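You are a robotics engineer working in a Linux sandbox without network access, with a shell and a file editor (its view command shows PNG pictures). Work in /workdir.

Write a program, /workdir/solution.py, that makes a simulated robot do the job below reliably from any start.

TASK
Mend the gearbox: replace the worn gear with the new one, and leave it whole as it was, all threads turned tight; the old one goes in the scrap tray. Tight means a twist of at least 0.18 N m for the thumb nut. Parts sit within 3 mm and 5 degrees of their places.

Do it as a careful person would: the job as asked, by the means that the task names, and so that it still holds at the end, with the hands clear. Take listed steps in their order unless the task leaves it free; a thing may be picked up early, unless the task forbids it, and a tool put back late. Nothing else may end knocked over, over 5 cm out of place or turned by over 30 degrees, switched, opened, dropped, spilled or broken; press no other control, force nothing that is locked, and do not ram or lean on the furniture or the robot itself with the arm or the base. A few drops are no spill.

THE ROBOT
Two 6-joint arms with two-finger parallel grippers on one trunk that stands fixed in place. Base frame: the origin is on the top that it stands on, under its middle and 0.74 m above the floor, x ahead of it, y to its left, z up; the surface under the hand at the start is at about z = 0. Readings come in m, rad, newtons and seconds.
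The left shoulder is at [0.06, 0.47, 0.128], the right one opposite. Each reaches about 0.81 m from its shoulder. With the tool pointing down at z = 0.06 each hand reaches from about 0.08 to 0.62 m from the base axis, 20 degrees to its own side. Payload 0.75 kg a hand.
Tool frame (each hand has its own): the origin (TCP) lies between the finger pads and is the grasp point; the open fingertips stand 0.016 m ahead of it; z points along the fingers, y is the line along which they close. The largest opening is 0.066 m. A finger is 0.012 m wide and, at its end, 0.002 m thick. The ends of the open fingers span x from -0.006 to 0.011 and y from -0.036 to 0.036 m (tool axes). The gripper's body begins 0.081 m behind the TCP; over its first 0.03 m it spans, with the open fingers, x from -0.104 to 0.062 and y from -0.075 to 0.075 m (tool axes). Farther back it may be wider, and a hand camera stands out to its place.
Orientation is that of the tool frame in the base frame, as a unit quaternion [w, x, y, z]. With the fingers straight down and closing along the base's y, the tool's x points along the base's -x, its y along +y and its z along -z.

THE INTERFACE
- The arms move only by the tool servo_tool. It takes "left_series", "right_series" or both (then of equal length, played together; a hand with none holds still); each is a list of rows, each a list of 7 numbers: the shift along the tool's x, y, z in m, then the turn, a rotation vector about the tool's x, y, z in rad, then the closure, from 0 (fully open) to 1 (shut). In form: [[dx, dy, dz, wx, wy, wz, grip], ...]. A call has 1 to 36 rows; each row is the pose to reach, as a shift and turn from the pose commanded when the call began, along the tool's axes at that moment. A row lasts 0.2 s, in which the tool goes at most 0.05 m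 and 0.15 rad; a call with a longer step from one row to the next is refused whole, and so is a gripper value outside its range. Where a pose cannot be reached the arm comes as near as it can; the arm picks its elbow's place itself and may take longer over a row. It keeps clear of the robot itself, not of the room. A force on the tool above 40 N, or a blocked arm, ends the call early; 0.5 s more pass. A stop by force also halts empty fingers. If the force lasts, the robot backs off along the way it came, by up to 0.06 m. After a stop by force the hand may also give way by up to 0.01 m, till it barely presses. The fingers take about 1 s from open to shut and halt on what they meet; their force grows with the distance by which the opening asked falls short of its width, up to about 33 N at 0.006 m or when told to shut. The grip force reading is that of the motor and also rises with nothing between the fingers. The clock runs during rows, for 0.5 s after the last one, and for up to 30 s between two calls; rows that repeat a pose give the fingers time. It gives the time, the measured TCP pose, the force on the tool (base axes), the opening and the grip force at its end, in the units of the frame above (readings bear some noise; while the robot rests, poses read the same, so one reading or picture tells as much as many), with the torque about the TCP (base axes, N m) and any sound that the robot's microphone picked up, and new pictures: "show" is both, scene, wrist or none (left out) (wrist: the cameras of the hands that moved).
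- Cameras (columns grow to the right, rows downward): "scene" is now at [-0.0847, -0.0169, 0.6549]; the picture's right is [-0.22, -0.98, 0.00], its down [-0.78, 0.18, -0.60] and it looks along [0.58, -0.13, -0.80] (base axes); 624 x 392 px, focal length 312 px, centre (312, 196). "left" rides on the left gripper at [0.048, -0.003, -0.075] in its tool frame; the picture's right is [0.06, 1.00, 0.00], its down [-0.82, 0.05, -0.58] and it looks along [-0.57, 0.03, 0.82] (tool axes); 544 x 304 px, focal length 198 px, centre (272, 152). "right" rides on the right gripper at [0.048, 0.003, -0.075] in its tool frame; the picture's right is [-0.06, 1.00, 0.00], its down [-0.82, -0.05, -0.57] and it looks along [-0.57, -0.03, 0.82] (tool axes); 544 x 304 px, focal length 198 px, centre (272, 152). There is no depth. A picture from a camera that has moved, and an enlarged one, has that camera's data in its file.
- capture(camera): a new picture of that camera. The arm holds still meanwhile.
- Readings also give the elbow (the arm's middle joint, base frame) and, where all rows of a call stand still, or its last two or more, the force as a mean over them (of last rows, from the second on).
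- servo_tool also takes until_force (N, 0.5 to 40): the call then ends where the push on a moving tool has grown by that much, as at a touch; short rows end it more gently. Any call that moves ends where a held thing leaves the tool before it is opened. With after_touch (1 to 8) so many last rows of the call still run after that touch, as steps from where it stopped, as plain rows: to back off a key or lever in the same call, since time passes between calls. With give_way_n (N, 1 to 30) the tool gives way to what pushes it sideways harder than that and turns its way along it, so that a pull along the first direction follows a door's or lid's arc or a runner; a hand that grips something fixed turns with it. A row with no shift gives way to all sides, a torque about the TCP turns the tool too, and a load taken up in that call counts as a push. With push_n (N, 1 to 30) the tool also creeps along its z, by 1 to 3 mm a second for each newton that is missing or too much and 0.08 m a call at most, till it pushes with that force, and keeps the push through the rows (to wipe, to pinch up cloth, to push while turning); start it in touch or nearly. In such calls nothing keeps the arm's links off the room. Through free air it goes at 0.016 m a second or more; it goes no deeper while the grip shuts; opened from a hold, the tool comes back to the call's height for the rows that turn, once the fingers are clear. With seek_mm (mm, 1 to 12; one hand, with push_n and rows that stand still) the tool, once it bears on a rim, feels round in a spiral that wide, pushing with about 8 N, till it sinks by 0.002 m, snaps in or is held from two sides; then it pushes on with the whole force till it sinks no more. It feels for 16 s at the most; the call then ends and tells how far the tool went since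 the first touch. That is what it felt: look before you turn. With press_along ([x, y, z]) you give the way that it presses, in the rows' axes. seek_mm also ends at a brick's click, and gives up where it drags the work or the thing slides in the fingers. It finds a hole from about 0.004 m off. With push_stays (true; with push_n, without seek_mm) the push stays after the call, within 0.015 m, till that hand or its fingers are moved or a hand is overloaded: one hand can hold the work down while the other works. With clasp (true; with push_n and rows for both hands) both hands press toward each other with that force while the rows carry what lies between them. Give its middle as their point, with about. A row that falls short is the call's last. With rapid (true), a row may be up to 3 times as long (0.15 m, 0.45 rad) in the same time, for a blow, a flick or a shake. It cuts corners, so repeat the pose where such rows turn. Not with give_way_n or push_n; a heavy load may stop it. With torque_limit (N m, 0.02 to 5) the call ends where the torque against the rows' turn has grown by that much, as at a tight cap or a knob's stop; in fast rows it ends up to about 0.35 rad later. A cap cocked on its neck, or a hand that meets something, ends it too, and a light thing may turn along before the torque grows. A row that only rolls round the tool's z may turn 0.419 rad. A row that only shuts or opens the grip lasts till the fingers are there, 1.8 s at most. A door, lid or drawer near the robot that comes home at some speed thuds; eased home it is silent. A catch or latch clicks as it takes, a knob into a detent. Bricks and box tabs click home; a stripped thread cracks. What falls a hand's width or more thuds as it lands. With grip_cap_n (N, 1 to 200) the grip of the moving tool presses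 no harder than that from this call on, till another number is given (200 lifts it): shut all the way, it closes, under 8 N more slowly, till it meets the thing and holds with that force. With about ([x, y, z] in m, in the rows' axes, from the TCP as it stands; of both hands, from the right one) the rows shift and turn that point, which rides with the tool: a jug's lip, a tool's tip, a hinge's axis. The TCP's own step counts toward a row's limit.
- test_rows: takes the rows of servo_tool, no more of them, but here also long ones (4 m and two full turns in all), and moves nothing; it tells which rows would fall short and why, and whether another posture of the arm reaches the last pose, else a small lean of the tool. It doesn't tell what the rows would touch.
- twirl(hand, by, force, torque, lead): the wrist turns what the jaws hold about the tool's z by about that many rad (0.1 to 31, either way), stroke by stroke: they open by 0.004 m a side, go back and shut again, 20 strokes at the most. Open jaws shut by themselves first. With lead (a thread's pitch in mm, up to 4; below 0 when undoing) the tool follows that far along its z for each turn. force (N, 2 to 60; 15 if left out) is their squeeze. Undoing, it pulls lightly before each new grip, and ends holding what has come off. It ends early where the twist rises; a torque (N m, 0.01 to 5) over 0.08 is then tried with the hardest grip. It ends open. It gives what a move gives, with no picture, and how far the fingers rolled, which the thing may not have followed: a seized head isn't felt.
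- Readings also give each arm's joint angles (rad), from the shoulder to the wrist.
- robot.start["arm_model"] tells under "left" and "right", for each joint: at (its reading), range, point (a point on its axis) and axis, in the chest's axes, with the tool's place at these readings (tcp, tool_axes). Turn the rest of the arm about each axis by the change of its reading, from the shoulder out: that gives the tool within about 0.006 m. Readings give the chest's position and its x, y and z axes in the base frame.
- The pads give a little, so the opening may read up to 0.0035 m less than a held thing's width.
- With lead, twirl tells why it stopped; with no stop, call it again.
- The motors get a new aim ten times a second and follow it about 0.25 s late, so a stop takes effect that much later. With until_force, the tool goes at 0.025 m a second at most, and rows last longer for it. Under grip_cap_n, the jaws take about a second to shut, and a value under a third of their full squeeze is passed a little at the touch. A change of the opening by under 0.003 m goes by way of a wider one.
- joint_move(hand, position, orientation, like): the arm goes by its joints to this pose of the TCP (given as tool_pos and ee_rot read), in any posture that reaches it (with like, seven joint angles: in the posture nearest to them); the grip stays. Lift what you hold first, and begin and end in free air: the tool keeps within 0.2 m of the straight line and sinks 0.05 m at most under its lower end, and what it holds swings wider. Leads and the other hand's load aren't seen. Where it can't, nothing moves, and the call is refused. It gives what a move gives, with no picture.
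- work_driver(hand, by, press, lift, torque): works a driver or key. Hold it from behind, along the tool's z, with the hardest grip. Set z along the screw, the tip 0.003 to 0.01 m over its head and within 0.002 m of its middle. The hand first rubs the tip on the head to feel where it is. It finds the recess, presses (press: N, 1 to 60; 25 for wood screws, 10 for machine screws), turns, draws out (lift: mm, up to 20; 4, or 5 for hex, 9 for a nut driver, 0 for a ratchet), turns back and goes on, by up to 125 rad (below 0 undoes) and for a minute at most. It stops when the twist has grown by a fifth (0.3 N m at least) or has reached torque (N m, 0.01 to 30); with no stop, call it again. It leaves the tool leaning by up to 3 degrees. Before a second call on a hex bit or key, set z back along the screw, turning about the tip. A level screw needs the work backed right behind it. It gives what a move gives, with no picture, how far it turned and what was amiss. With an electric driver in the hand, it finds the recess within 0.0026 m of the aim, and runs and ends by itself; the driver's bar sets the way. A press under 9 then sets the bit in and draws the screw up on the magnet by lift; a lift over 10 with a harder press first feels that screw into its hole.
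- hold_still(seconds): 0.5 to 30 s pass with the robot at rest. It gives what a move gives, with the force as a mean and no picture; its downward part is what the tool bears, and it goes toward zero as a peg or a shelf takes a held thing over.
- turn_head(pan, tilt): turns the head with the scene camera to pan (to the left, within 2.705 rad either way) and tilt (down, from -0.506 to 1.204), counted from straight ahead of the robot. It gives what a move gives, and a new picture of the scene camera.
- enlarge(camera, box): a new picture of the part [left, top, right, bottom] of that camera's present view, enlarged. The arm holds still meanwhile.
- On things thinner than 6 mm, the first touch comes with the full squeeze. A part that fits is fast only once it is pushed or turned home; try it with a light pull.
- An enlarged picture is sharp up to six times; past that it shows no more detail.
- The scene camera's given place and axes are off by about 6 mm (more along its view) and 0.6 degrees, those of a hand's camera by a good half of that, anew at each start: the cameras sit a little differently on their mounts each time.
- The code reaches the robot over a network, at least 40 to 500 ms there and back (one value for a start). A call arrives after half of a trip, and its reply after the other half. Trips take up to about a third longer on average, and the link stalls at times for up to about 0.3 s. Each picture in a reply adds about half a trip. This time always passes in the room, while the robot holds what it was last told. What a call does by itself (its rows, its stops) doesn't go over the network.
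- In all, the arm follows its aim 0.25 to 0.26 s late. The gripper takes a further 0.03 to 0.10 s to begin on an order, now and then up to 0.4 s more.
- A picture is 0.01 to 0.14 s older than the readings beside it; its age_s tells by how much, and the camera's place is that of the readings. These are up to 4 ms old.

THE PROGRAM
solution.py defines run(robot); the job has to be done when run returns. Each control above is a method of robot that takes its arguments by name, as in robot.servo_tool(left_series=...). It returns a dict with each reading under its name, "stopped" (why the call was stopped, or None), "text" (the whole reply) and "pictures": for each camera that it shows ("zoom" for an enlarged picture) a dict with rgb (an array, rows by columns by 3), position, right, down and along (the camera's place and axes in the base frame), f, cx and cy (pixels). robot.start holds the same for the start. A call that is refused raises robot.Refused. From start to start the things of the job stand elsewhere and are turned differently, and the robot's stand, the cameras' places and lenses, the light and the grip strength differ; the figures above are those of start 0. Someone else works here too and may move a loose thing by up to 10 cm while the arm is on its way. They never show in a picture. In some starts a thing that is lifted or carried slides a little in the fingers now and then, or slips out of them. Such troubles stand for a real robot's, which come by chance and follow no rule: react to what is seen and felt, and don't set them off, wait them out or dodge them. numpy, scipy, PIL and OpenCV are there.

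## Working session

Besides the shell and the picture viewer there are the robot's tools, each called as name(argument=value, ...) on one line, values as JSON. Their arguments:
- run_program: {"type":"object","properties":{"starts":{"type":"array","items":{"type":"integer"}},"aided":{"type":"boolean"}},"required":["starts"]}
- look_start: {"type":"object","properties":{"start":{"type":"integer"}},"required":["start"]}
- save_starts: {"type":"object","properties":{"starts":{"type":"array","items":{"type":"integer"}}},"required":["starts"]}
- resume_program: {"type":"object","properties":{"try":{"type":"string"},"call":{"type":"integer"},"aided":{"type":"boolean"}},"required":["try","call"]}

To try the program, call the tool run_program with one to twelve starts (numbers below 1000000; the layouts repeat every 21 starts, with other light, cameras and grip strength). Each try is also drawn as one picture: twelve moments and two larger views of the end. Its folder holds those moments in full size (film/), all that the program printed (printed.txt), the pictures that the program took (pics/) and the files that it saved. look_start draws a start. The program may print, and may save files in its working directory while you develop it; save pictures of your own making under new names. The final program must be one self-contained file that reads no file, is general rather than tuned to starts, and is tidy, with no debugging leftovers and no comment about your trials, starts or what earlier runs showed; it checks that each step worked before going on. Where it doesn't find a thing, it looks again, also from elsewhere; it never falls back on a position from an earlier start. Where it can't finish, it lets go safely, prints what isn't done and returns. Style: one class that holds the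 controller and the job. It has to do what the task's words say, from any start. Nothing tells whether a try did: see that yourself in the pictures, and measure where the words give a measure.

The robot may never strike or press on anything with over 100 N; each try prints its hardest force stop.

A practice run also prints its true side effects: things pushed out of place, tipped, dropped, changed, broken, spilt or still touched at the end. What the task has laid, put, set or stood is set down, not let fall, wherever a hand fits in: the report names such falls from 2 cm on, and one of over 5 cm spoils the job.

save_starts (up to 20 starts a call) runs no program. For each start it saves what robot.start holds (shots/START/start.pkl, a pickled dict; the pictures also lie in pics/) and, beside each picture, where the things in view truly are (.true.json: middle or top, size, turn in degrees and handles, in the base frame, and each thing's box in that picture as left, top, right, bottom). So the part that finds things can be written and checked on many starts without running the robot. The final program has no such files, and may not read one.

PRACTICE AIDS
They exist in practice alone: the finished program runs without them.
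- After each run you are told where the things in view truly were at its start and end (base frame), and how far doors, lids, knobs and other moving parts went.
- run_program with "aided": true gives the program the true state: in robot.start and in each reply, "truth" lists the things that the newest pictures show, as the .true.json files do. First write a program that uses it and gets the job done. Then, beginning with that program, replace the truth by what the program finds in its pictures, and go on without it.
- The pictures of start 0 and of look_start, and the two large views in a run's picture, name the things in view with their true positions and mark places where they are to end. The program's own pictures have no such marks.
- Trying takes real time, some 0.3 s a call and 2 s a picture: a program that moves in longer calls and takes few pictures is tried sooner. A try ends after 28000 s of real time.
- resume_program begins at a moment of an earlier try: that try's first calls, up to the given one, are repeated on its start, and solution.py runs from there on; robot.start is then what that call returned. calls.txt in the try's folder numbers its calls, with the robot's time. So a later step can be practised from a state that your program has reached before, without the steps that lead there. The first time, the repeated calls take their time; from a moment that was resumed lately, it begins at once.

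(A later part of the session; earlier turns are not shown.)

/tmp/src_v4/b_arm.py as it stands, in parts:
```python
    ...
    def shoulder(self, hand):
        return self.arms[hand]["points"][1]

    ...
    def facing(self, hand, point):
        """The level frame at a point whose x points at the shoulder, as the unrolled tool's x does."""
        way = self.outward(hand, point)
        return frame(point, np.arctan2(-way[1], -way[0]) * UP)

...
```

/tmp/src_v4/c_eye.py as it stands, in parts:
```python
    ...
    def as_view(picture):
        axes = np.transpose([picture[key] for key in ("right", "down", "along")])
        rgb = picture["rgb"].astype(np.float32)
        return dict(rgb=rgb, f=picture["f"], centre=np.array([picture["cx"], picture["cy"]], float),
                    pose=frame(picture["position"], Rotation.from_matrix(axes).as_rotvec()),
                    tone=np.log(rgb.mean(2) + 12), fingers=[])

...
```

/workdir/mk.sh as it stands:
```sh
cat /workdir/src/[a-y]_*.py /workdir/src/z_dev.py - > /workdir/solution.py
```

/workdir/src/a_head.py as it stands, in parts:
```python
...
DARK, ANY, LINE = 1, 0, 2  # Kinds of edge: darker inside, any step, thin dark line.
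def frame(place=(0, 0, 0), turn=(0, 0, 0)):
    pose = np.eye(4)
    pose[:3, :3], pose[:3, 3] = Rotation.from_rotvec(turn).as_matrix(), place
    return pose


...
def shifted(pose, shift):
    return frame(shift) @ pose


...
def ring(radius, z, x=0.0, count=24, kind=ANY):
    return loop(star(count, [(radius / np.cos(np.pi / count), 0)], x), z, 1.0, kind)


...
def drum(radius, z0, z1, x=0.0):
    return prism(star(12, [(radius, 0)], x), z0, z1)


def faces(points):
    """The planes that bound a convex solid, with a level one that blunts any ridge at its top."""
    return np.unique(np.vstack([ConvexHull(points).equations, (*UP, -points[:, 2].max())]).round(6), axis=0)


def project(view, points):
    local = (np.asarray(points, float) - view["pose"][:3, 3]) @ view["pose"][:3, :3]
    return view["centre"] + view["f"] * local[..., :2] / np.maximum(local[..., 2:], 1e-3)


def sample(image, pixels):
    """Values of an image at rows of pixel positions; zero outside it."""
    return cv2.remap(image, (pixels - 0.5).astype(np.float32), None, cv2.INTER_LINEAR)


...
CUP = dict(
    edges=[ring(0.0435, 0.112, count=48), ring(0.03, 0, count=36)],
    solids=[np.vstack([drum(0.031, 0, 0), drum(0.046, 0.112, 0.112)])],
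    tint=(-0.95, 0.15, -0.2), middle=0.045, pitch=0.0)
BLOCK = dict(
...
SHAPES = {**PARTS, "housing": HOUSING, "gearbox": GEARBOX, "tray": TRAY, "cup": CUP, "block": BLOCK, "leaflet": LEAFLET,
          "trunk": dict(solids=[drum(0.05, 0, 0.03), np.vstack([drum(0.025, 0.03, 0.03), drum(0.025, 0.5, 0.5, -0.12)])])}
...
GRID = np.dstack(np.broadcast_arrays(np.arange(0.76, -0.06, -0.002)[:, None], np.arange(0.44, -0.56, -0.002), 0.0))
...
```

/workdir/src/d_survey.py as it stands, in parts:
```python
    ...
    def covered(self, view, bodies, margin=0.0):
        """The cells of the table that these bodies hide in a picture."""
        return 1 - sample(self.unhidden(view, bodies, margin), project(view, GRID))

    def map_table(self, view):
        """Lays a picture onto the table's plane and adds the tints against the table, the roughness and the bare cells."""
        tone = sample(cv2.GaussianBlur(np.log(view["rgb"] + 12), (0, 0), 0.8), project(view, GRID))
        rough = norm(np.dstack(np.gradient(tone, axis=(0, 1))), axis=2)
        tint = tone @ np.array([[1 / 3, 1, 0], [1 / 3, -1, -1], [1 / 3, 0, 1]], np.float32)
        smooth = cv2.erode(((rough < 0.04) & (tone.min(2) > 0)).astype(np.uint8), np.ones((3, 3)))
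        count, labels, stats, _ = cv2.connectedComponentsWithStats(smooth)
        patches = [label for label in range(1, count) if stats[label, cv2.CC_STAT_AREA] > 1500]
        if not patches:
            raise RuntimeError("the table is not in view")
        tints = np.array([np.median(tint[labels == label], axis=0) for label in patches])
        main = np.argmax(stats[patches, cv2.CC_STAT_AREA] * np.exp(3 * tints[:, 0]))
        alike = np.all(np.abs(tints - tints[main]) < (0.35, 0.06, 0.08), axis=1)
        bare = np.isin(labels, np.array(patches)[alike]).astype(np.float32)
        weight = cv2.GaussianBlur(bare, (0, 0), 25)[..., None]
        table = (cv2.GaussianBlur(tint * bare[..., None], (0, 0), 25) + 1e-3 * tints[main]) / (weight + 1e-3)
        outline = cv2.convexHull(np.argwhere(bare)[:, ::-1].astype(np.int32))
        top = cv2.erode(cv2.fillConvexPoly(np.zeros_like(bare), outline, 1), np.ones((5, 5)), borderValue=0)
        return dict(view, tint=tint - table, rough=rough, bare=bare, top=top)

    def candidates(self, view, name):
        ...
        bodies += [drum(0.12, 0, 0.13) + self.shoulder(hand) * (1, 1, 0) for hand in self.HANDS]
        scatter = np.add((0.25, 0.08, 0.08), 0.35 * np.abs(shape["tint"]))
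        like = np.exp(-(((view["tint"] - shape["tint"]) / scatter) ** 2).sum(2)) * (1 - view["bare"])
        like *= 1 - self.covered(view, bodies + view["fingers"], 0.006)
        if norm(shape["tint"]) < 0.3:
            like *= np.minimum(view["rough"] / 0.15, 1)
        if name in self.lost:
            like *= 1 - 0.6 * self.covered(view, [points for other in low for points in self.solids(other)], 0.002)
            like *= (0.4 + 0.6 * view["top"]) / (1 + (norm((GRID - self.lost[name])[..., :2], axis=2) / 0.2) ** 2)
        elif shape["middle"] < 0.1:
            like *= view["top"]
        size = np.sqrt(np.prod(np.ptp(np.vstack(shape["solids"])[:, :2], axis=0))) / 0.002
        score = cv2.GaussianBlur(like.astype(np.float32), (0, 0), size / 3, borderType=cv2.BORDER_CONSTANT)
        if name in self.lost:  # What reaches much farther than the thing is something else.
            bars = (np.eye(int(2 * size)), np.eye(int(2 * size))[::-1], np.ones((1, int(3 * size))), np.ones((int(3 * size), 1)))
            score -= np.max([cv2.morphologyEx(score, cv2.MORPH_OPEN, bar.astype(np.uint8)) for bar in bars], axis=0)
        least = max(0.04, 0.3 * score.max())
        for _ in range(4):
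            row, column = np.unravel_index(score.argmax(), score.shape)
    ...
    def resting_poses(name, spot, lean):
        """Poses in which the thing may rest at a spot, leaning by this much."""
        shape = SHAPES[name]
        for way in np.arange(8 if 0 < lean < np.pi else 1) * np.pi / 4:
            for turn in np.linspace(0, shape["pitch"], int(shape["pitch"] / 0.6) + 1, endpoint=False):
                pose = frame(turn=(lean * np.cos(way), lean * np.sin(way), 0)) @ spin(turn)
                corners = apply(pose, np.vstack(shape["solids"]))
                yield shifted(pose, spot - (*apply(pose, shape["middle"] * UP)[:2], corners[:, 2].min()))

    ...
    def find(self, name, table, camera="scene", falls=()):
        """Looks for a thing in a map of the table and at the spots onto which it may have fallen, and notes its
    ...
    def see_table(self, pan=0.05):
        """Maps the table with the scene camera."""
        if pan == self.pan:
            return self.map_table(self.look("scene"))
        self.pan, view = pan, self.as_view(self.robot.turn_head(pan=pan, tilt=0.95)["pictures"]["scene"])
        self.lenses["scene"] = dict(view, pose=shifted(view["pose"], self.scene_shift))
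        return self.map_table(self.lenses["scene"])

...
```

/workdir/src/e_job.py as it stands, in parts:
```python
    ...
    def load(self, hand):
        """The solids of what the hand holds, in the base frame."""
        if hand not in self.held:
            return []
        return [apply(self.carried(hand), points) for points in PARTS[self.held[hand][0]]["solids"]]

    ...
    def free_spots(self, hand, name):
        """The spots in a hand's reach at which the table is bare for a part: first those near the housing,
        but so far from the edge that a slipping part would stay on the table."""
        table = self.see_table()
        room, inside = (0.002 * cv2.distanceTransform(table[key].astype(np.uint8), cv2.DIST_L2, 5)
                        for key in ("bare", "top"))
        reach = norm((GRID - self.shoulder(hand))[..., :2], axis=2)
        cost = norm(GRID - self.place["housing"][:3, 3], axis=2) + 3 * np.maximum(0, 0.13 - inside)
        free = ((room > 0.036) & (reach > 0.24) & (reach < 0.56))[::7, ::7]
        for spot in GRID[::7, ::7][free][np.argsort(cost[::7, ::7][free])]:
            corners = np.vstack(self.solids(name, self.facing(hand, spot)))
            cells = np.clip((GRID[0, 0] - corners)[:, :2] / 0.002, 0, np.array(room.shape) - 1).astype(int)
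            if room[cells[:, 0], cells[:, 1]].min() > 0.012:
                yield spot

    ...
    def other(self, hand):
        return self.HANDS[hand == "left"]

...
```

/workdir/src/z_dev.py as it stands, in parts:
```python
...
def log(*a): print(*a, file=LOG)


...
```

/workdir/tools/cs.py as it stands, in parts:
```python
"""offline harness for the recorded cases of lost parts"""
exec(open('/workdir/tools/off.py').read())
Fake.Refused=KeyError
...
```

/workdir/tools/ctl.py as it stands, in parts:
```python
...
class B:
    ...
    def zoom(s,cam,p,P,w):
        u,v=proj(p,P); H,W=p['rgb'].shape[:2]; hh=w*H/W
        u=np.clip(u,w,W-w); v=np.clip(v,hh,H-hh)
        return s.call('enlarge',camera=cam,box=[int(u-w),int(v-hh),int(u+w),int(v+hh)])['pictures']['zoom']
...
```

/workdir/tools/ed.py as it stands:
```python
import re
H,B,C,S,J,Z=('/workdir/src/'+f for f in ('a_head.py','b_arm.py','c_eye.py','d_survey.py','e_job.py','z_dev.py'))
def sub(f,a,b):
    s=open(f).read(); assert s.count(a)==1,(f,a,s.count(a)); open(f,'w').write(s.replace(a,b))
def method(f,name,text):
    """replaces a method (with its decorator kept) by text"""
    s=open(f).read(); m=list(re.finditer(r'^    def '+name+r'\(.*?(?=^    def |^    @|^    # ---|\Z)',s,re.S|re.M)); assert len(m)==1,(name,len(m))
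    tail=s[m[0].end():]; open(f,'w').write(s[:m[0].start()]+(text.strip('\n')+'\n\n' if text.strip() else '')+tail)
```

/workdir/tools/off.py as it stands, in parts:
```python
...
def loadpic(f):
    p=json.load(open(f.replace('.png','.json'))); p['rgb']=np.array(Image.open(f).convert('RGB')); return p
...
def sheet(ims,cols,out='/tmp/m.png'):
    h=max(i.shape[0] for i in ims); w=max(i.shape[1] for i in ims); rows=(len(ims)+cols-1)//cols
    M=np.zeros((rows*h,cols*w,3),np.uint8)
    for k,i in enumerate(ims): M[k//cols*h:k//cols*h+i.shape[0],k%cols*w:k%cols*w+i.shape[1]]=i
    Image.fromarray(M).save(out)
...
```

View /tmp/m.png

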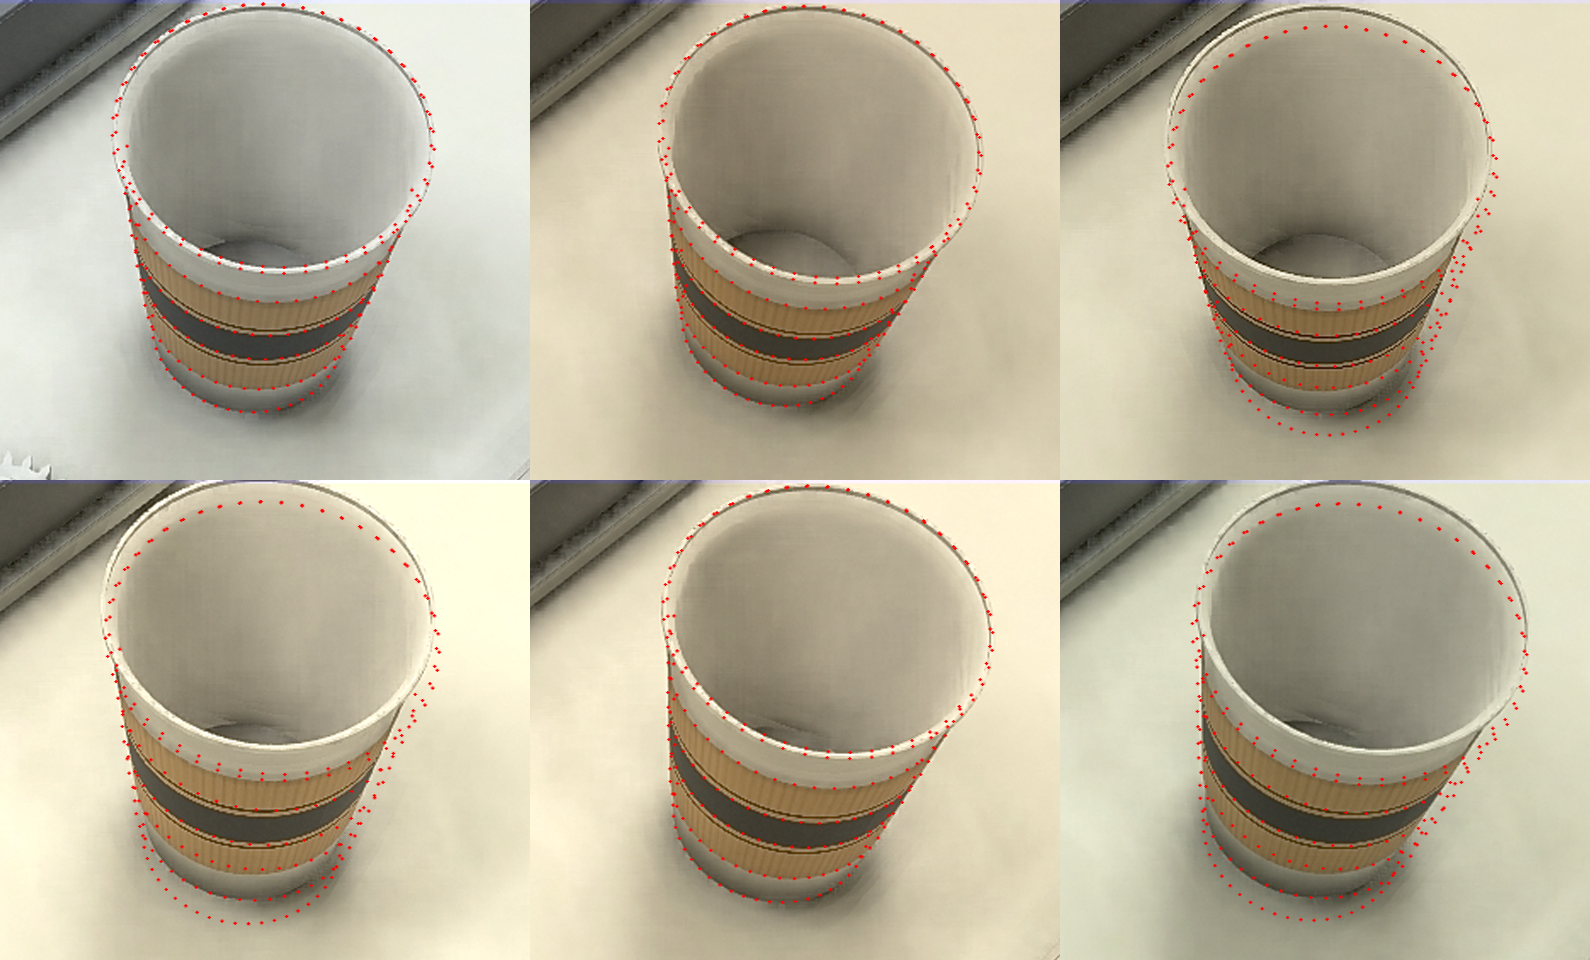

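```bash
cd /workdir; cat > /tmp/e3.py <<'E'
exec(open('/workdir/tools/ed.py').read())
sub(H,'''    edges=[ring(0.0435, 0.112, count=48), ring(0.03, 0, count=36)],
    solids=[np.vstack([drum(0.031, 0, 0), drum(0.046, 0.112, 0.112)])],
    tint=(-0.95, 0.15, -0.2), middle=0.045, pitch=0.0)''','''    edges=[ring(0.0438, 0.112, count=64), ring(0.0366, 0.0464, count=48), ring(0.0336, 0.0217, count=48)]
    + [ring(radius, z, count=48, kind=DARK) * (1, 1, 1, -1, -1, 1, 1) for radius, z in ((0.0412, 0.0885), (0.0387, 0.0646))],
    solids=[np.vstack([drum(0.0305, 0, 0), drum(0.043, 0.11, 0.11)]), drum(0.046, 0.11, 0.112)],
    tint=(-0.95, 0.15, -0.2), middle=0.018, pitch=0.0)''')
sub(S,'''        shape = SHAPES[name]
        size = norm(np.vstack(shape["solids"])[:, :2], axis=1).max()
        view = self.look(camera, drum(1.3 * size + 0.025, 0, 2 * shape["middle"]) + spot)
''','''        shape, corners = SHAPES[name], np.vstack(SHAPES[name]["solids"])
        size = norm(corners[:, :2], axis=1).max()
        view = self.look(camera, drum(1.3 * size + 0.025, 0, corners[:, 2].max()) + spot)
''')
sub(S,'''        outline = cv2.convexHull(np.argwhere(bare)[:, ::-1].astype(np.int32))
        top = cv2.erode(cv2.fillConvexPoly(np.zeros_like(bare), outline, 1), np.ones((5, 5)), borderValue=0)
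        return dict(view, tint=tint - table, rough=rough, bare=bare, top=top)
''','''        return dict(view, tint=tint - table, rough=rough, bare=bare)

    def table_top(self, table):
        """The cells of a map that lie within the table's outline. The leaflet is as white, but no part of it."""
        bare = table["bare"] * (1 - self.covered(table, self.solids("leaflet") if "leaflet" in self.place else [], 0.01))
        outline = cv2.convexHull(np.argwhere(bare if bare.any() else table["bare"])[:, ::-1].astype(np.int32))
        return cv2.erode(cv2.fillConvexPoly(np.zeros_like(bare), outline, 1), np.ones((5, 5)), borderValue=0)
''')
sub(S,'(0.4 + 0.6 * view["top"])','(0.4 + 0.6 * self.table_top(view))')
sub(S,'like *= view["top"]','like *= self.table_top(view)')
sub(J,'''        room, inside = (0.002 * cv2.distanceTransform(table[key].astype(np.uint8), cv2.DIST_L2, 5)
                        for key in ("bare", "top"))''','''        room, inside = (0.002 * cv2.distanceTransform(cells.astype(np.uint8), cv2.DIST_L2, 5)
                        for cells in (table["bare"], self.table_top(table)))''')
E
python3 /tmp/e3.py; cat > /tmp/t2.py <<'E'
exec(open('/workdir/tools/off.py').read())
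import re
class Off(GearboxMender):
    def look(s,camera,points=None):
        v=s.scene
        size=np.array(v['tone'].shape[::-1]); px=np.clip(project(v,points),0,size); k=np.clip((np.ptp(px,axis=0)/size).max(),1/6,1)
        for w in s.zooms:
            u=project(w,points)
            if abs(u.mean(0)-(312,196)).max()<95 and .7<w['f']*k/v['f']<1.4: s.real=True; return w
        s.real=False; k=max(k,1/3); half=size/2*k; mid=np.clip((px.min(0)+px.max(0))/2,half,size-half)
        o=mid-half; A=np.array([[1/k,0,(-o[0]+.5)/k-.5],[0,1/k,(-o[1]+.5)/k-.5]])
        rgb=cv2.warpAffine(v['rgb'],A,tuple(size),flags=cv2.INTER_CUBIC).clip(0,255)
        return dict(v,rgb=rgb,tone=np.log(rgb.mean(2)+12),f=v['f']/k,centre=(v['centre']-o)/k)
    def identify(s,c,name,spot,*a):
        r=super().identify(c,name,spot,*a); s.tries.append((r[1],r[0],spot,s.real)); return r
D=pickle.load(open('/tmp/cups.pkl','rb')); ims=[]
for n,sc,v,c in D[int(sys.argv[1])::2]:
    m=Off.__new__(Off); m.random=np.random.default_rng(0); m.hulls={name: [faces(points) for points in shape["solids"]] for name, shape in SHAPES.items()}
    st=pickle.load(open(f'/workdir/runs/{n}/state_survey.pkl','rb')); m.arms=st['arms']; m.lost={}; m.scene=sc
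    m.zooms=[w for w in (m.as_view(loadpic(p)) for p in sorted(glob.glob(f'/workdir/runs/{n}/pics/0[0-2]*zoom.png'))) if norm(w['pose']-sc['pose'])<1e-3]
    m.place={k:shifted(st['place'][k],-st['scene_shift']) for k in ('leaflet','tray','block')}; m.place['gearbox']=shifted(st['place']['housing'],-st['scene_shift']); m.place['trunk']=frame()
    t=m.map_table(sc); m.tries=[]; ok=m.find('cup',t)
    print(n,ok,[(round(float(x[0]),2),tuple(((x[1][:3,3]-c)[:2]*1e3).astype(int).tolist()),tuple(((x[2]-c)[:2]*1e3).astype(int).tolist()),x[3]) for x in m.tries],flush=True)
    im=np.clip(255*(sample(sc['rgb'],project(sc,GRID))/255*1.3)**.7,0,255).astype(np.uint8); im[...,2]=np.where(m.table_top(t)>0,im[...,2],im[...,2]//3); ims.append(im[::2,::2])
sheet(ims,7,f'/tmp/m{sys.argv[1]}.png')
E
python3 /tmp/t2.py 0 > /tmp/o0 & python3 /tmp/t2.py 1 > /tmp/o1; wait; cat /tmp/o0 /tmp/o1
```

```text
025_start0 True [(0.67, (7, 3), (-5, 4), True)]
026_start19 True [(0.75, (2, 4), (-10, 6), True)]
026_start27 True [(0.8, (-3, 0), (-10, 1), True)]
027_start19 True [(0.75, (-1, 4), (-9, 5), True)]
028_start1 True [(0.78, (0, 2), (-8, 3), True)]
028_start17 True [(0.64, (1, 0), (-8, 1), True)]
029_start59 True [(0.77, (-8, -1), (-19, -1), True)]
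030_start42 True [(0.66, (7, 1), (-3, 4), True)]
030_start59 True [(0.77, (-8, -1), (-20, 0), True)]
031_start24 True [(0.79, (-5, 0), (-17, 2), True)]
031_start32 True [(0.76, (2, 3), (-12, 7), True)]
032_start10 True [(0.76, (-7, -1), (-17, 0), True)]
032_start12 True [(0.65, (-2, 2), (-14, 3), True)]
025_start34 True [(0.77, (-8, 4), (-22, 8), True)]
026_start26 True [(0.78, (5, 3), (-4, 4), True)]
026_start30 True [(0.77, (-3, -3), (-15, 0), True)]
027_start27 True [(0.78, (-5, 0), (-12, 1), True)]
028_start14 True [(0.63, (3, 8), (-8, 8), True)]
028_start18 True [(0.77, (-2, -1), (-14, 0), True)]
029_start81 True [(0.64, (-3, 0), (-15, 0), True)]
030_start56 True [(0.72, (2, 7), (-11, 6), True)]
030_start81 True [(0.64, (4, 0), (-6, 1), True)]
031_start31 True [(0.78, (-3, -3), (-10, -3), True)]
031_start33 True [(0.77, (0, -1), (-12, 0), True)]
032_start11 True [(0.76, (-1, 0), (-10, 3), True)]
032_start3 True [(0.64, (2, -3), (-9, -1), True)]
```

View /tmp/m1.png

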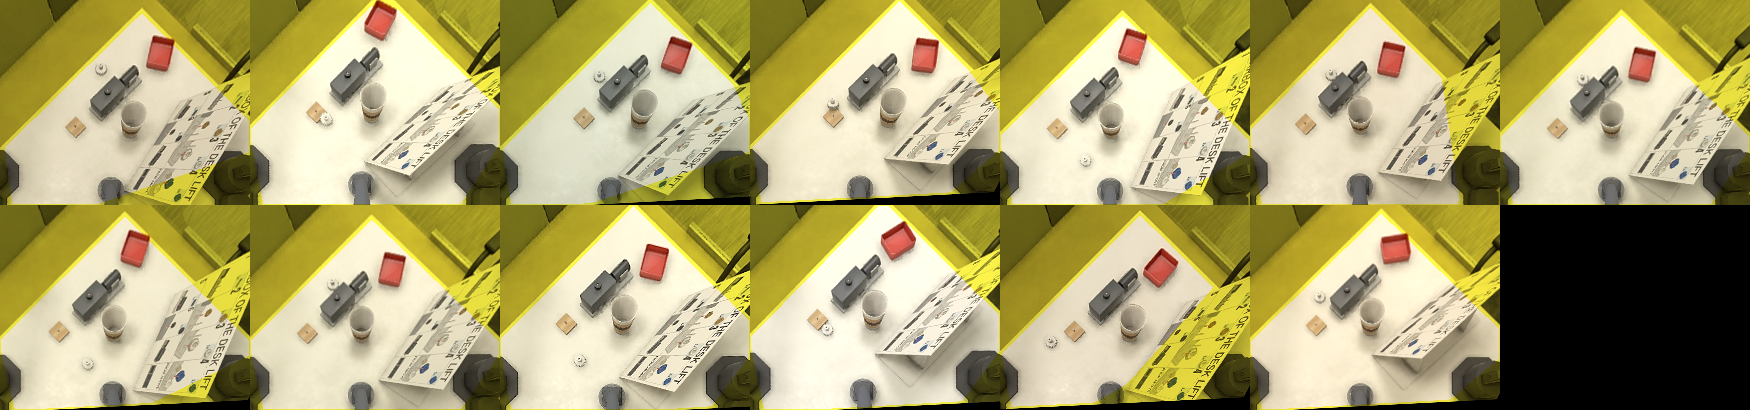

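```bash
cd /workdir; sed -i 's/middle=0.018, pitch=0.0/middle=0.008, pitch=0.0/' src/a_head.py; for r in 10 11 12; do echo == $r; grep -A8 -m1 -B8 "STEP put_in new" runs/032_start$r/log.txt | grep truth | cut -c1-70; grep -E "TROUBLE|SOUGHT|STOP|heard" runs/032_start$r/log.txt | cut -c1-120; sed -n '/STEP scrap/,$p' runs/032_start$r/log.txt | grep -E "route|tray_pose|best"| cut -c1-100; done
```

```text
== 10
      truth drive housing [0.418, 0.02, 0.036] 135.0 0
      truth thumb nut [0.176, 0.032, 0.008] 60.0 0
      truth gear cover [0.175, 0.243, 0.023] 117.0 0
      truth blue double gear [0.425, 0.13, 0.018] 137.0 0
      truth worn gear [0.106, 0.046, 0.013] 96.0 0
      truth gear [0.147, 0.124, 0.013] -99.0 0
      truth paper cup [0.279, -0.039, 0.056] 120.0 0
#229 t414 TROUBLE RuntimeError('the cover is not where it was')
#233 t419 SOUGHT cover [119.81 179.73   1.53] tilt 0 fitted None
   #362 STOP stopped in row 14 (left hand): the torque grew by the amount asked; the commanded pose is now the measured 
#379 t703    route left 24 top 240 to [389.8  408.99 240.  ]
#387 t708    tray_pose left -1000 False
#387 t708    tray_pose right 28 14
#388 t726    best_grasp right worn gear part tilt 0 rel 0 tool tilt 0 roll 0
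#388 t726    route right 42 top 342 to [103.06  38.3   79.  ]
#394 t741    best_grasp right worn gear part tilt 4 rel 0 tool tilt 4 roll 0
#394 t741    route right 1000 top 74 to [116.17  34.65  51.25]
#402 t753    tray_pose right 28 14
#402 t753    route right 17 top 165 to [ 512.2  -166.99   78.11]
#406 t765    tray_pose right 28 14
#406 t765    route right 1000 top 79 to [ 514.49 -169.23   78.61]
#413 t776    route right 49 top 340 to [ 389.8  -408.81  340.  ]
== 11
      truth drive housing [0.383, -0.015, 0.036] 135.0 0
      truth thumb nut [0.172, 0.088, 0.008] 59.0 0
      truth gear cover [0.103, 0.059, 0.023] 93.0 0
      truth blue double gear [0.16, 0.169, 0.018] 105.0 0
      truth worn gear [0.019, 0.141, 0.013] 78.0 0
      truth gear [0.215, 0.233, 0.013] 131.0 0
      truth paper cup [0.244, -0.074, 0.056] 120.0 0
#175 t307 TROUBLE RuntimeError('the double gear is not where it was')
#180 t316 SOUGHT double gear [110.81 171.87   2.65] tilt 1 fitted None
   #342 STOP stopped in row 14 (left hand): the torque grew by the amount asked; the commanded pose is now the measured 
#359 t586    route left 26 top 240 to [390.   408.64 240.  ]
#364 t592    tray_pose left -1000 False
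#364 t592    tray_pose right 29 5
#365 t603    best_grasp left worn gear part tilt 0 rel 0 tool tilt 0 roll 0
#365 t603    route left 41 top 239 to [ 19.73 150.43  79.  ]
#368 t612    best_grasp left worn gear part tilt 0 rel 0 tool tilt 0 roll 0
#368 t612    route left 1000 top 72 to [ 20.19 140.44  52.83]
#377 t621    route left 23 top 63 to [116.16  32.83  43.94]
#383 t637    route left 32 top 240 to [390.   408.64 240.  ]
#385 t644    best_grasp right worn gear part tilt 0 rel 0 tool tilt 0 roll 0
#385 t644    route right 50 top 343 to [116.13  21.97  79.  ]
#391 t657    best_grasp right worn gear part tilt 1 rel 0 tool tilt 1 roll 0
#391 t657    route right 1000 top 74 to [118.    30.03  50.18]
#398 t665    tray_pose right 29 5
#398 t665    route right 18 top 164 to [ 492.24 -192.16   75.31]
#401 t673    tray_pose right 29 5
#401 t673    route right 1000 top 75 to [ 496.6  -194.16   75.38]
#408 t682    route right 43 top 340 to [ 390.   -409.16  340.  ]
== 12
      truth drive housing [0.418, 0.02, 0.036] 135.0 0
      truth thumb nut [0.177, 0.047, 0.008] 56.0 0
      truth gear cover [0.16, 0.146, 0.023] 102.0 0
      truth blue double gear [0.426, 0.128, 0.018] 132.0 0
      truth worn gear [0.124, 0.006, 0.013] 93.0 0
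      truth gear [0.25, 0.139, 0.013] -128.0 0
      truth paper cup [0.279, -0.039, 0.056] 120.0 0
   #347 STOP stopped in row 14 (left hand): the torque grew by the amount asked; the commanded pose is now the measured 
#366 t600    route left 27 top 240 to [390.   409.16 240.  ]
#371 t605    tray_pose left -1000 False
#371 t605    tray_pose right 24 37
#372 t617    best_grasp right worn gear part tilt 0 rel 0 tool tilt 0 roll 0
#372 t617    route right 42 top 342 to [119.1   -2.63  79.  ]
#378 t631    best_grasp right worn gear part tilt 3 rel 0 tool tilt 3 roll 0
#378 t631    route right 1000 top 77 to [130.93   0.64  50.18]
#386 t640    tray_pose right 24 37
#386 t640    route right 21 top 132 to [ 568.38 -143.77   83.13]
#390 t651    tray_pose right 24 37
#390 t651    route right 1000 top 88 to [ 573.12 -151.44   82.94]
#398 t662    route right 42 top 340 to [ 390.   -408.64  340.  ]
```

```bash
cd /workdir; cat > /tmp/e4.py <<'E'
exec(open('/workdir/tools/ed.py').read())
method(J,'free_spots','''
    def free_spots(self, hand, name):
        """The spots in a hand's reach at which the table is bare for a part, best first: near the housing,
        so far from the edge that a slipping part would not roll off, and not where parts are passed to the other hand."""
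        table = self.see_table()
        room, inside = (0.002 * cv2.distanceTransform(cells.astype(np.uint8), cv2.DIST_L2, 5)
                        for cells in (table["bare"], self.table_top(table)))
        reach, shared = (norm((GRID - self.shoulder(side))[..., :2], axis=2) for side in (hand, self.other(hand)))
        cost = norm(GRID - self.place["housing"][:3, 3], axis=2) + 0.1 * (shared < 0.57)
        cost += 3 * np.maximum(0, (0.07 if name == "cover" else 0.13) - inside)
        free = ((room > 0.036) & (reach > 0.24) & (reach < 0.56))[::7, ::7]
        for spot in GRID[::7, ::7][free][np.argsort(cost[::7, ::7][free])]:
            corners = np.vstack(self.solids(name, self.facing(hand, spot)))
            cells = np.clip((GRID[0, 0] - corners)[:, :2] / 0.002, 0, np.array(room.shape) - 1).astype(int)
            if room[cells[:, 0], cells[:, 1]].min() > 0.012:
                yield spot
''')
E
python3 /tmp/e4.py; sh mk.sh < tools/full.txt; python3 -c "import solution"
```

```text
(no output)
```

run_program(starts=[3,15,19,20,2], aided=true)

```text
start 3: the program ran to its end; ended at 633 s after 436 calls; force stops 0; side effects: none; picture: runs/033_start3/film.png
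truly, at the start (base frame, m): gear middle [0.406, 0.164, 0.013], turned 61.0 degrees; gear cover middle [0.389, 0.049, 0.035], turned 135.0 degrees; thumb nut middle [0.389, 0.049, 0.066], turned 135.0 degrees; scrap tray top [0.592, -0.139, 0.004], turned 99.0 degrees; paper cup middle [0.279, -0.039, 0.056], turned 120.0 degrees; leaflet middle [0.243, -0.265, 0.133], turned 132.0 degrees; drive housing middle [0.418, 0.02, 0.036], turned 135.0 degrees; scrap tray middle [0.592, -0.139, 0.014], turned 99.0 degrees
truly, at the end (base frame, m): brass pinion middle [0.413, 0.025, 0.039], turned 135.0 degrees; gear middle [0.365, 0.073, 0.031], turned 54.0 degrees; gear cover middle [0.389, 0.049, 0.035], turned 135.0 degrees; thumb nut middle [0.389, 0.049, 0.066], turned 67.0 degrees; worn gear middle [0.582, -0.14, 0.017], turned 62.0 degrees; scrap tray top [0.594, -0.138, 0.004], turned 99.0 degrees; leaflet middle [0.243, -0.265, 0.133], turned 132.0 degrees
The gearbox is mended and tight, and the worn gear lies in the scrap tray.

start 15: the program ran to its end; ended at 679 s after 367 calls; force stops 0; side effects: none; picture: runs/033_start15/film.png
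truly, at the start (base frame, m): gear middle [0.245, 0.156, 0.019], turned -71.0 degrees; gear cover middle [0.354, 0.085, 0.035], turned 135.0 degrees; thumb nut middle [0.354, 0.085, 0.066], turned 135.0 degrees; scrap tray top [0.523, -0.142, 0.004], turned 119.0 degrees; paper cup middle [0.244, -0.004, 0.056], turned 120.0 degrees; drive housing middle [0.383, 0.056, 0.036], turned 135.0 degrees; leaflet middle [0.17, -0.239, 0.133], turned 136.0 degrees; scrap tray middle [0.523, -0.142, 0.014], turned 119.0 degrees
truly, at the end (base frame, m): brass pinion middle [0.377, 0.061, 0.039], turned 135.0 degrees; gear cover middle [0.354, 0.085, 0.035], turned 135.0 degrees; thumb nut middle [0.353, 0.085, 0.066], turned 106.0 degrees; worn gear middle [0.521, -0.135, 0.017], turned 42.0 degrees; scrap tray top [0.523, -0.142, 0.004], turned 119.0 degrees; leaflet middle [0.17, -0.239, 0.133], turned 136.0 degrees; drive housing middle [0.383, 0.056, 0.036], turned 135.0 degrees
The gearbox is mended and tight, and the worn gear lies in the scrap tray.

start 19: the program ran to its end; ended at 766 s after 392 calls; force stops 1, the hardest at 45 N; side effects: none; picture: runs/033_start19/film.png
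truly, at the start (base frame, m): gear middle [0.175, 0.121, 0.013], turned 15.0 degrees; gear cover middle [0.354, 0.085, 0.035], turned 135.0 degrees; thumb nut middle [0.354, 0.085, 0.066], turned 135.0 degrees; scrap tray top [0.584, -0.018, 0.004], turned 132.0 degrees; paper cup middle [0.244, -0.004, 0.056], turned 120.0 degrees; drive housing middle [0.383, 0.055, 0.036], turned 135.0 degrees; leaflet middle [0.172, -0.26, 0.133], turned 128.0 degrees; scrap tray middle [0.584, -0.018, 0.014], turned 132.0 degrees
truly, at the end (base frame, m): gear cover middle [0.353, 0.085, 0.035], turned 136.0 degrees; thumb nut middle [0.353, 0.085, 0.066], turned 24.0 degrees; worn gear middle [0.585, -0.024, 0.017], turned 133.0 degrees; scrap tray top [0.585, -0.018, 0.004], turned 132.0 degrees; leaflet middle [0.172, -0.26, 0.133], turned 128.0 degrees; drive housing middle [0.383, 0.055, 0.036], turned 135.0 degrees
Trying again, as the left hand has met something.
The gearbox is mended and tight, and the worn gear lies in the scrap tray.

start 20: the simulator could not run this start; take another

start 2: the program ran to its end; ended at 566 s after 243 calls; force stops 9, the hardest at 61 N; side effects: none; picture: runs/033_start2/film.png
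truly, at the start (base frame, m): gear middle [0.242, 0.105, 0.021], turned -134.0 degrees; gear cover middle [0.389, -0.021, 0.035], turned 135.0 degrees; thumb nut middle [0.389, -0.021, 0.066], turned 135.0 degrees; scrap tray top [0.507, -0.256, 0.004], turned 106.0 degrees; leaflet middle [0.261, -0.163, 0.166], turned 88.0 degrees; paper cup middle [0.408, -0.193, 0.037], turned -176.0 degrees; drive housing middle [0.419, -0.05, 0.036], turned 135.0 degrees; scrap tray middle [0.507, -0.256, 0.014], turned 106.0 degrees
truly, at the end (base frame, m): brass pinion middle [0.424, -0.011, 0.039], turned 120.0 degrees; gear middle [0.242, 0.105, 0.021], turned -134.0 degrees; blue double gear middle [0.133, 0.162, 0.018], turned 103.0 degrees; gear cover middle [0.354, 0.161, 0.023], turned 134.0 degrees; thumb nut middle [0.216, 0.175, 0.008], turned 73.0 degrees; worn gear middle [0.048, 0.101, 0.013], turned 97.0 degrees; scrap tray top [0.507, -0.256, 0.004], turned 106.0 degrees; leaflet middle [0.279, -0.184, 0.133], turned 95.0 degrees; paper cup middle [0.408, -0.193, 0.037], turned -176.0 degrees; scrap tray middle [0.507, -0.256, 0.014], turned 106.0 degrees
Trying again, as the housing is not where it was.
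Trying again, as the left arm was stopped on its way.
Trying again, as the left arm was stopped on its way.
Trying again, as the left arm was stopped on its way.
Trying again, as the left arm was stopped on its way.
Trying again, as the left arm was stopped on its way.
Trying again, as the left arm was stopped on its way.
Trying again, as the left arm was stopped on its way.
Trying again, as the left arm was stopped on its way.
Stopped, as the left arm was stopped on its way. Not done: putting in the new gear, putting in the double gear, putting in the cover, putting in the thumb nut, tightening the thumb nut, putting the gearbox back, scrapping the worn gear.
```

```bash
cd /workdir; grep -n -B22 -A12 "STOP" runs/033_start19/log.txt | grep -v "truth" | head -60 | cut -c1-170
```

```text
63-#77 t181    best_grasp left thumb nut part tilt 0 rel 0 tool tilt 0 roll 17
64-#77 t181    route left 23 top 118 to [357.57  90.29 103.5 ]
65-#79 t184    fit housing [0.16 3.93 0.33] [ 0.   -0.02 -0.15] 0.83
66-#82 t189    settle 3 [-0.45  0.52  0.72] [-0.26  0.62 -0.08]
67-#83 t189    fit housing [ 0.29  0.   -0.  ] [-0.   -0.01 -0.1 ] 0.72
68-#83 t189    settle 0 [-0.23  0.33  0.72] [-0.27  0.61  0.02]
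69-#86 t194    route left 20 top 109 to [157.75 202.58  34.4 ]
70-#88 t199    fit thumb nut held [ 0.04 -0.07  0.4 ] [ 0.2  -0.65  0.66] 0.95
71-#88 t199    grasp thumb nut [-0.53  0.12 18.93] axis [-0.41 -0.34] gap 0.024 True
77-#92 t207 STEP take_out cover
78-#93 t208    route left 19 top 105 to [323.75 112.75 105.4 ]
79-#95 t212    fit housing [-0.55 -4.56 -0.43] [ 0.26 -0.2   0.14] 0.84
80-#95 t212    fit cover [ 0.05  0.01 -1.9 ] [-0.05 -0.15  0.03] 0.89
81-#95 t212    seen cover [ 0.17 -0.03  0.1 ] [-0.05 -0.15  0.03]
82-#95 t212    best_grasp left cover part tilt 0 rel 0 tool tilt 0 roll 13
83-#95 t212    route left 19 top 107 to [358.11  90.78  76.99]
84-#97 t215    fit housing [-0.1   5.19  1.05] [ 0.   -0.01  0.04] 0.89
85:   #100 STOP stopped in row 4 (left hand): the force on the tool passed its limit at 45 N (the readings are from after the stop); the commanded pose is now the mea
86-#100 t221 TROUBLE RuntimeError('the left hand has met something')
93-#100 t221 RECOVER
94-#101 t222 STEP take_out cover
95-#102 t224    route left 23 top 112 to [323.83 111.82 106.04]
96-#104 t225    fit housing [ 1.81 -3.82 -1.06] [ 1.05 -0.93  0.16] 0.78
97-#104 t225    fit cover [-0.12 -0.   -1.88] [ 0.18  0.41 -0.04] 0.81
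--
342-#294 t542    fit housing [0.36 4.03 0.67] [ 0.   -0.01 -0.05] 0.81
343-#296 t545    settle 2 [-0.07 -0.07  0.49] [-0.34  0.55  0.22]
344-#297 t545    fit housing [-0.23  0.29  0.08] [ 0.   -0.01 -0.05] 0.77
345-#301 t552    settle 2 [ 0.22 -0.31  0.23] [-0.51  0.31  0.26]
346-#304 t561    roll -2.9 -2.889 gap 0.0247 F [-3.5, 4.4, 3.6] T [0.13, 0.01, 0.04] at [ 0.47 -0.01 83.15]
347-#309 t570    settle 2 [-0.17  0.01  0.2 ] [-0.26  0.69  0.01]
348-#312 t579    roll -2.9 -2.895 gap 0.0246 F [-1.3, 3.2, 7.5] T [0.11, 0.02, 0.03] at [ 0.88 -0.19 81.86]
349-#315 t586    settle 0 [-0.28 -0.3   0.11] [-0.38  0.5  -0.  ]
350-#317 t594    roll -2.9 -2.888 gap 0.0247 F [0.4, -2.2, -0.1] T [0.0, 0.04, 0.09] at [-0.59 -0.07 81.59]
351-#320 t598    fit housing [ 0.83 -0.29 -0.1 ] [-0.   -0.01 -0.27] 0.79
352-#320 t598    fit thumb nut [-0.12  0.04 -2.09] [-0.06  0.07 -2.97] 0.71
353-#320 t598    seen thumb nut [-0.13  0.02  3.96] [-0.06  0.07 -2.97]
354-#325 t607    settle 3 [ 0.07 -0.26  1.2 ] [-0.3   0.43  0.  ]
355-#327 t616    roll -2.9 -2.889 gap 0.0249 F [0.2, 0.8, -0.2] T [0.06, 0.04, 0.06] at [ 0.98  0.09 81.55]
356-#329 t622    settle 0 [-0.72  0.25  1.69] [-0.15  0.62  0.  ]
357-#331 t631    roll -2.9 -2.887 gap 0.0247 F [-0.1, 2.2, -0.3] T [0.06, 0.04, 0.07] at [ 1.06  0.16 80.86]
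358-#333 t636    settle 0 [ 0.17 -0.07  1.91] [-0.36  0.34 -0.  ]
359-#335 t644    roll -2.9 -2.889 gap 0.0246 F [0.9, -1.7, 0.5] T [-0.04, 0.06, 0.05] at [ 0.34 -0.04 80.57]
360-#338 t648    fit housing [-0.46 -0.27  0.22] [0.   0.   0.07] 0.78
361-#338 t648    fit thumb nut [-0.05  0.14 -1.95] [ 0.03  0.19 -0.67] 0.75
362-#338 t648    seen thumb nut [-0.08  0.14  1.31] [ 0.03  0.19 -0.67]
363-#343 t657    settle 3 [-0.17  0.51  0.88] [-0.49  0.15  0.39]
364:   #345 STOP stopped in row 13 (left hand): the torque grew by the amount asked; the commanded pose is now the measured one
365-#345 t664    roll -2.9 -0.624 gap 0.0246 F [0.1, -1.6, -0.6] T [0.0, 0.03, -0.16] at [ 0.59  0.35 77.59]
366-#348 t667    fit housing [-0.72  0.25  0.02] [-0.   -0.01 -0.25] 0.79
367-#348 t667    fit thumb nut [ 0.32 -0.01 -1.29] [0.02 0.18 9.68] 0.72
368-#348 t667    seen thumb nut [ 0.28 -0.01  0.71] [0.02 0.18 9.68]
369-#352 t674    settle 2 [-0.6   0.23  0.29] [-0.6  -0.19 -0.36]
370-#354 t676    roll 1.43 1.438 gap 0.0239 F [-0.9, -0.3, 2.2] T [0.23, 0.16, 0.23] at [ 1.39 -0.45 77.48]
371-#355 t678    roll 1.39 1.393 gap 0.0239 F [-0.2, 0.3, 3.1] T [0.0, 0.09, 0.27] at [ 1.39 -0.45 77.48]
372-#356 t679    roll 1.34 1.341 gap 0.0239 F [-1.0, -1.0, 1.1] T [0.25, 0.14, 0.26] at [ 1.33 -0.38 77.48]
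373-#357 t680    roll 1.29 1.298 gap 0.0239 F [1.2, -0.8, 2.7] T [0.15, 0.08, 0.28] at [ 1.33 -0.38 77.48]
374-#358 t681    roll 1.25 1.25 gap 0.0239 F [-1.2, -0.6, 0.2] T [0.02, 0.02, 0.34] at [ 1.33 -0.38 77.58]
375-#359 t682    roll 1.2 1.201 gap 0.0239 F [-0.3, -0.4, 1.5] T [-0.15, 0.01, 0.32] at [ 1.4  -0.31 77.49]
376-#360 t684    roll 1.15 1.149 gap 0.0239 F [-1.5, 0.0, 0.9] T [0.13, -0.01, 0.36] at [ 1.35 -0.24 77.48]
```

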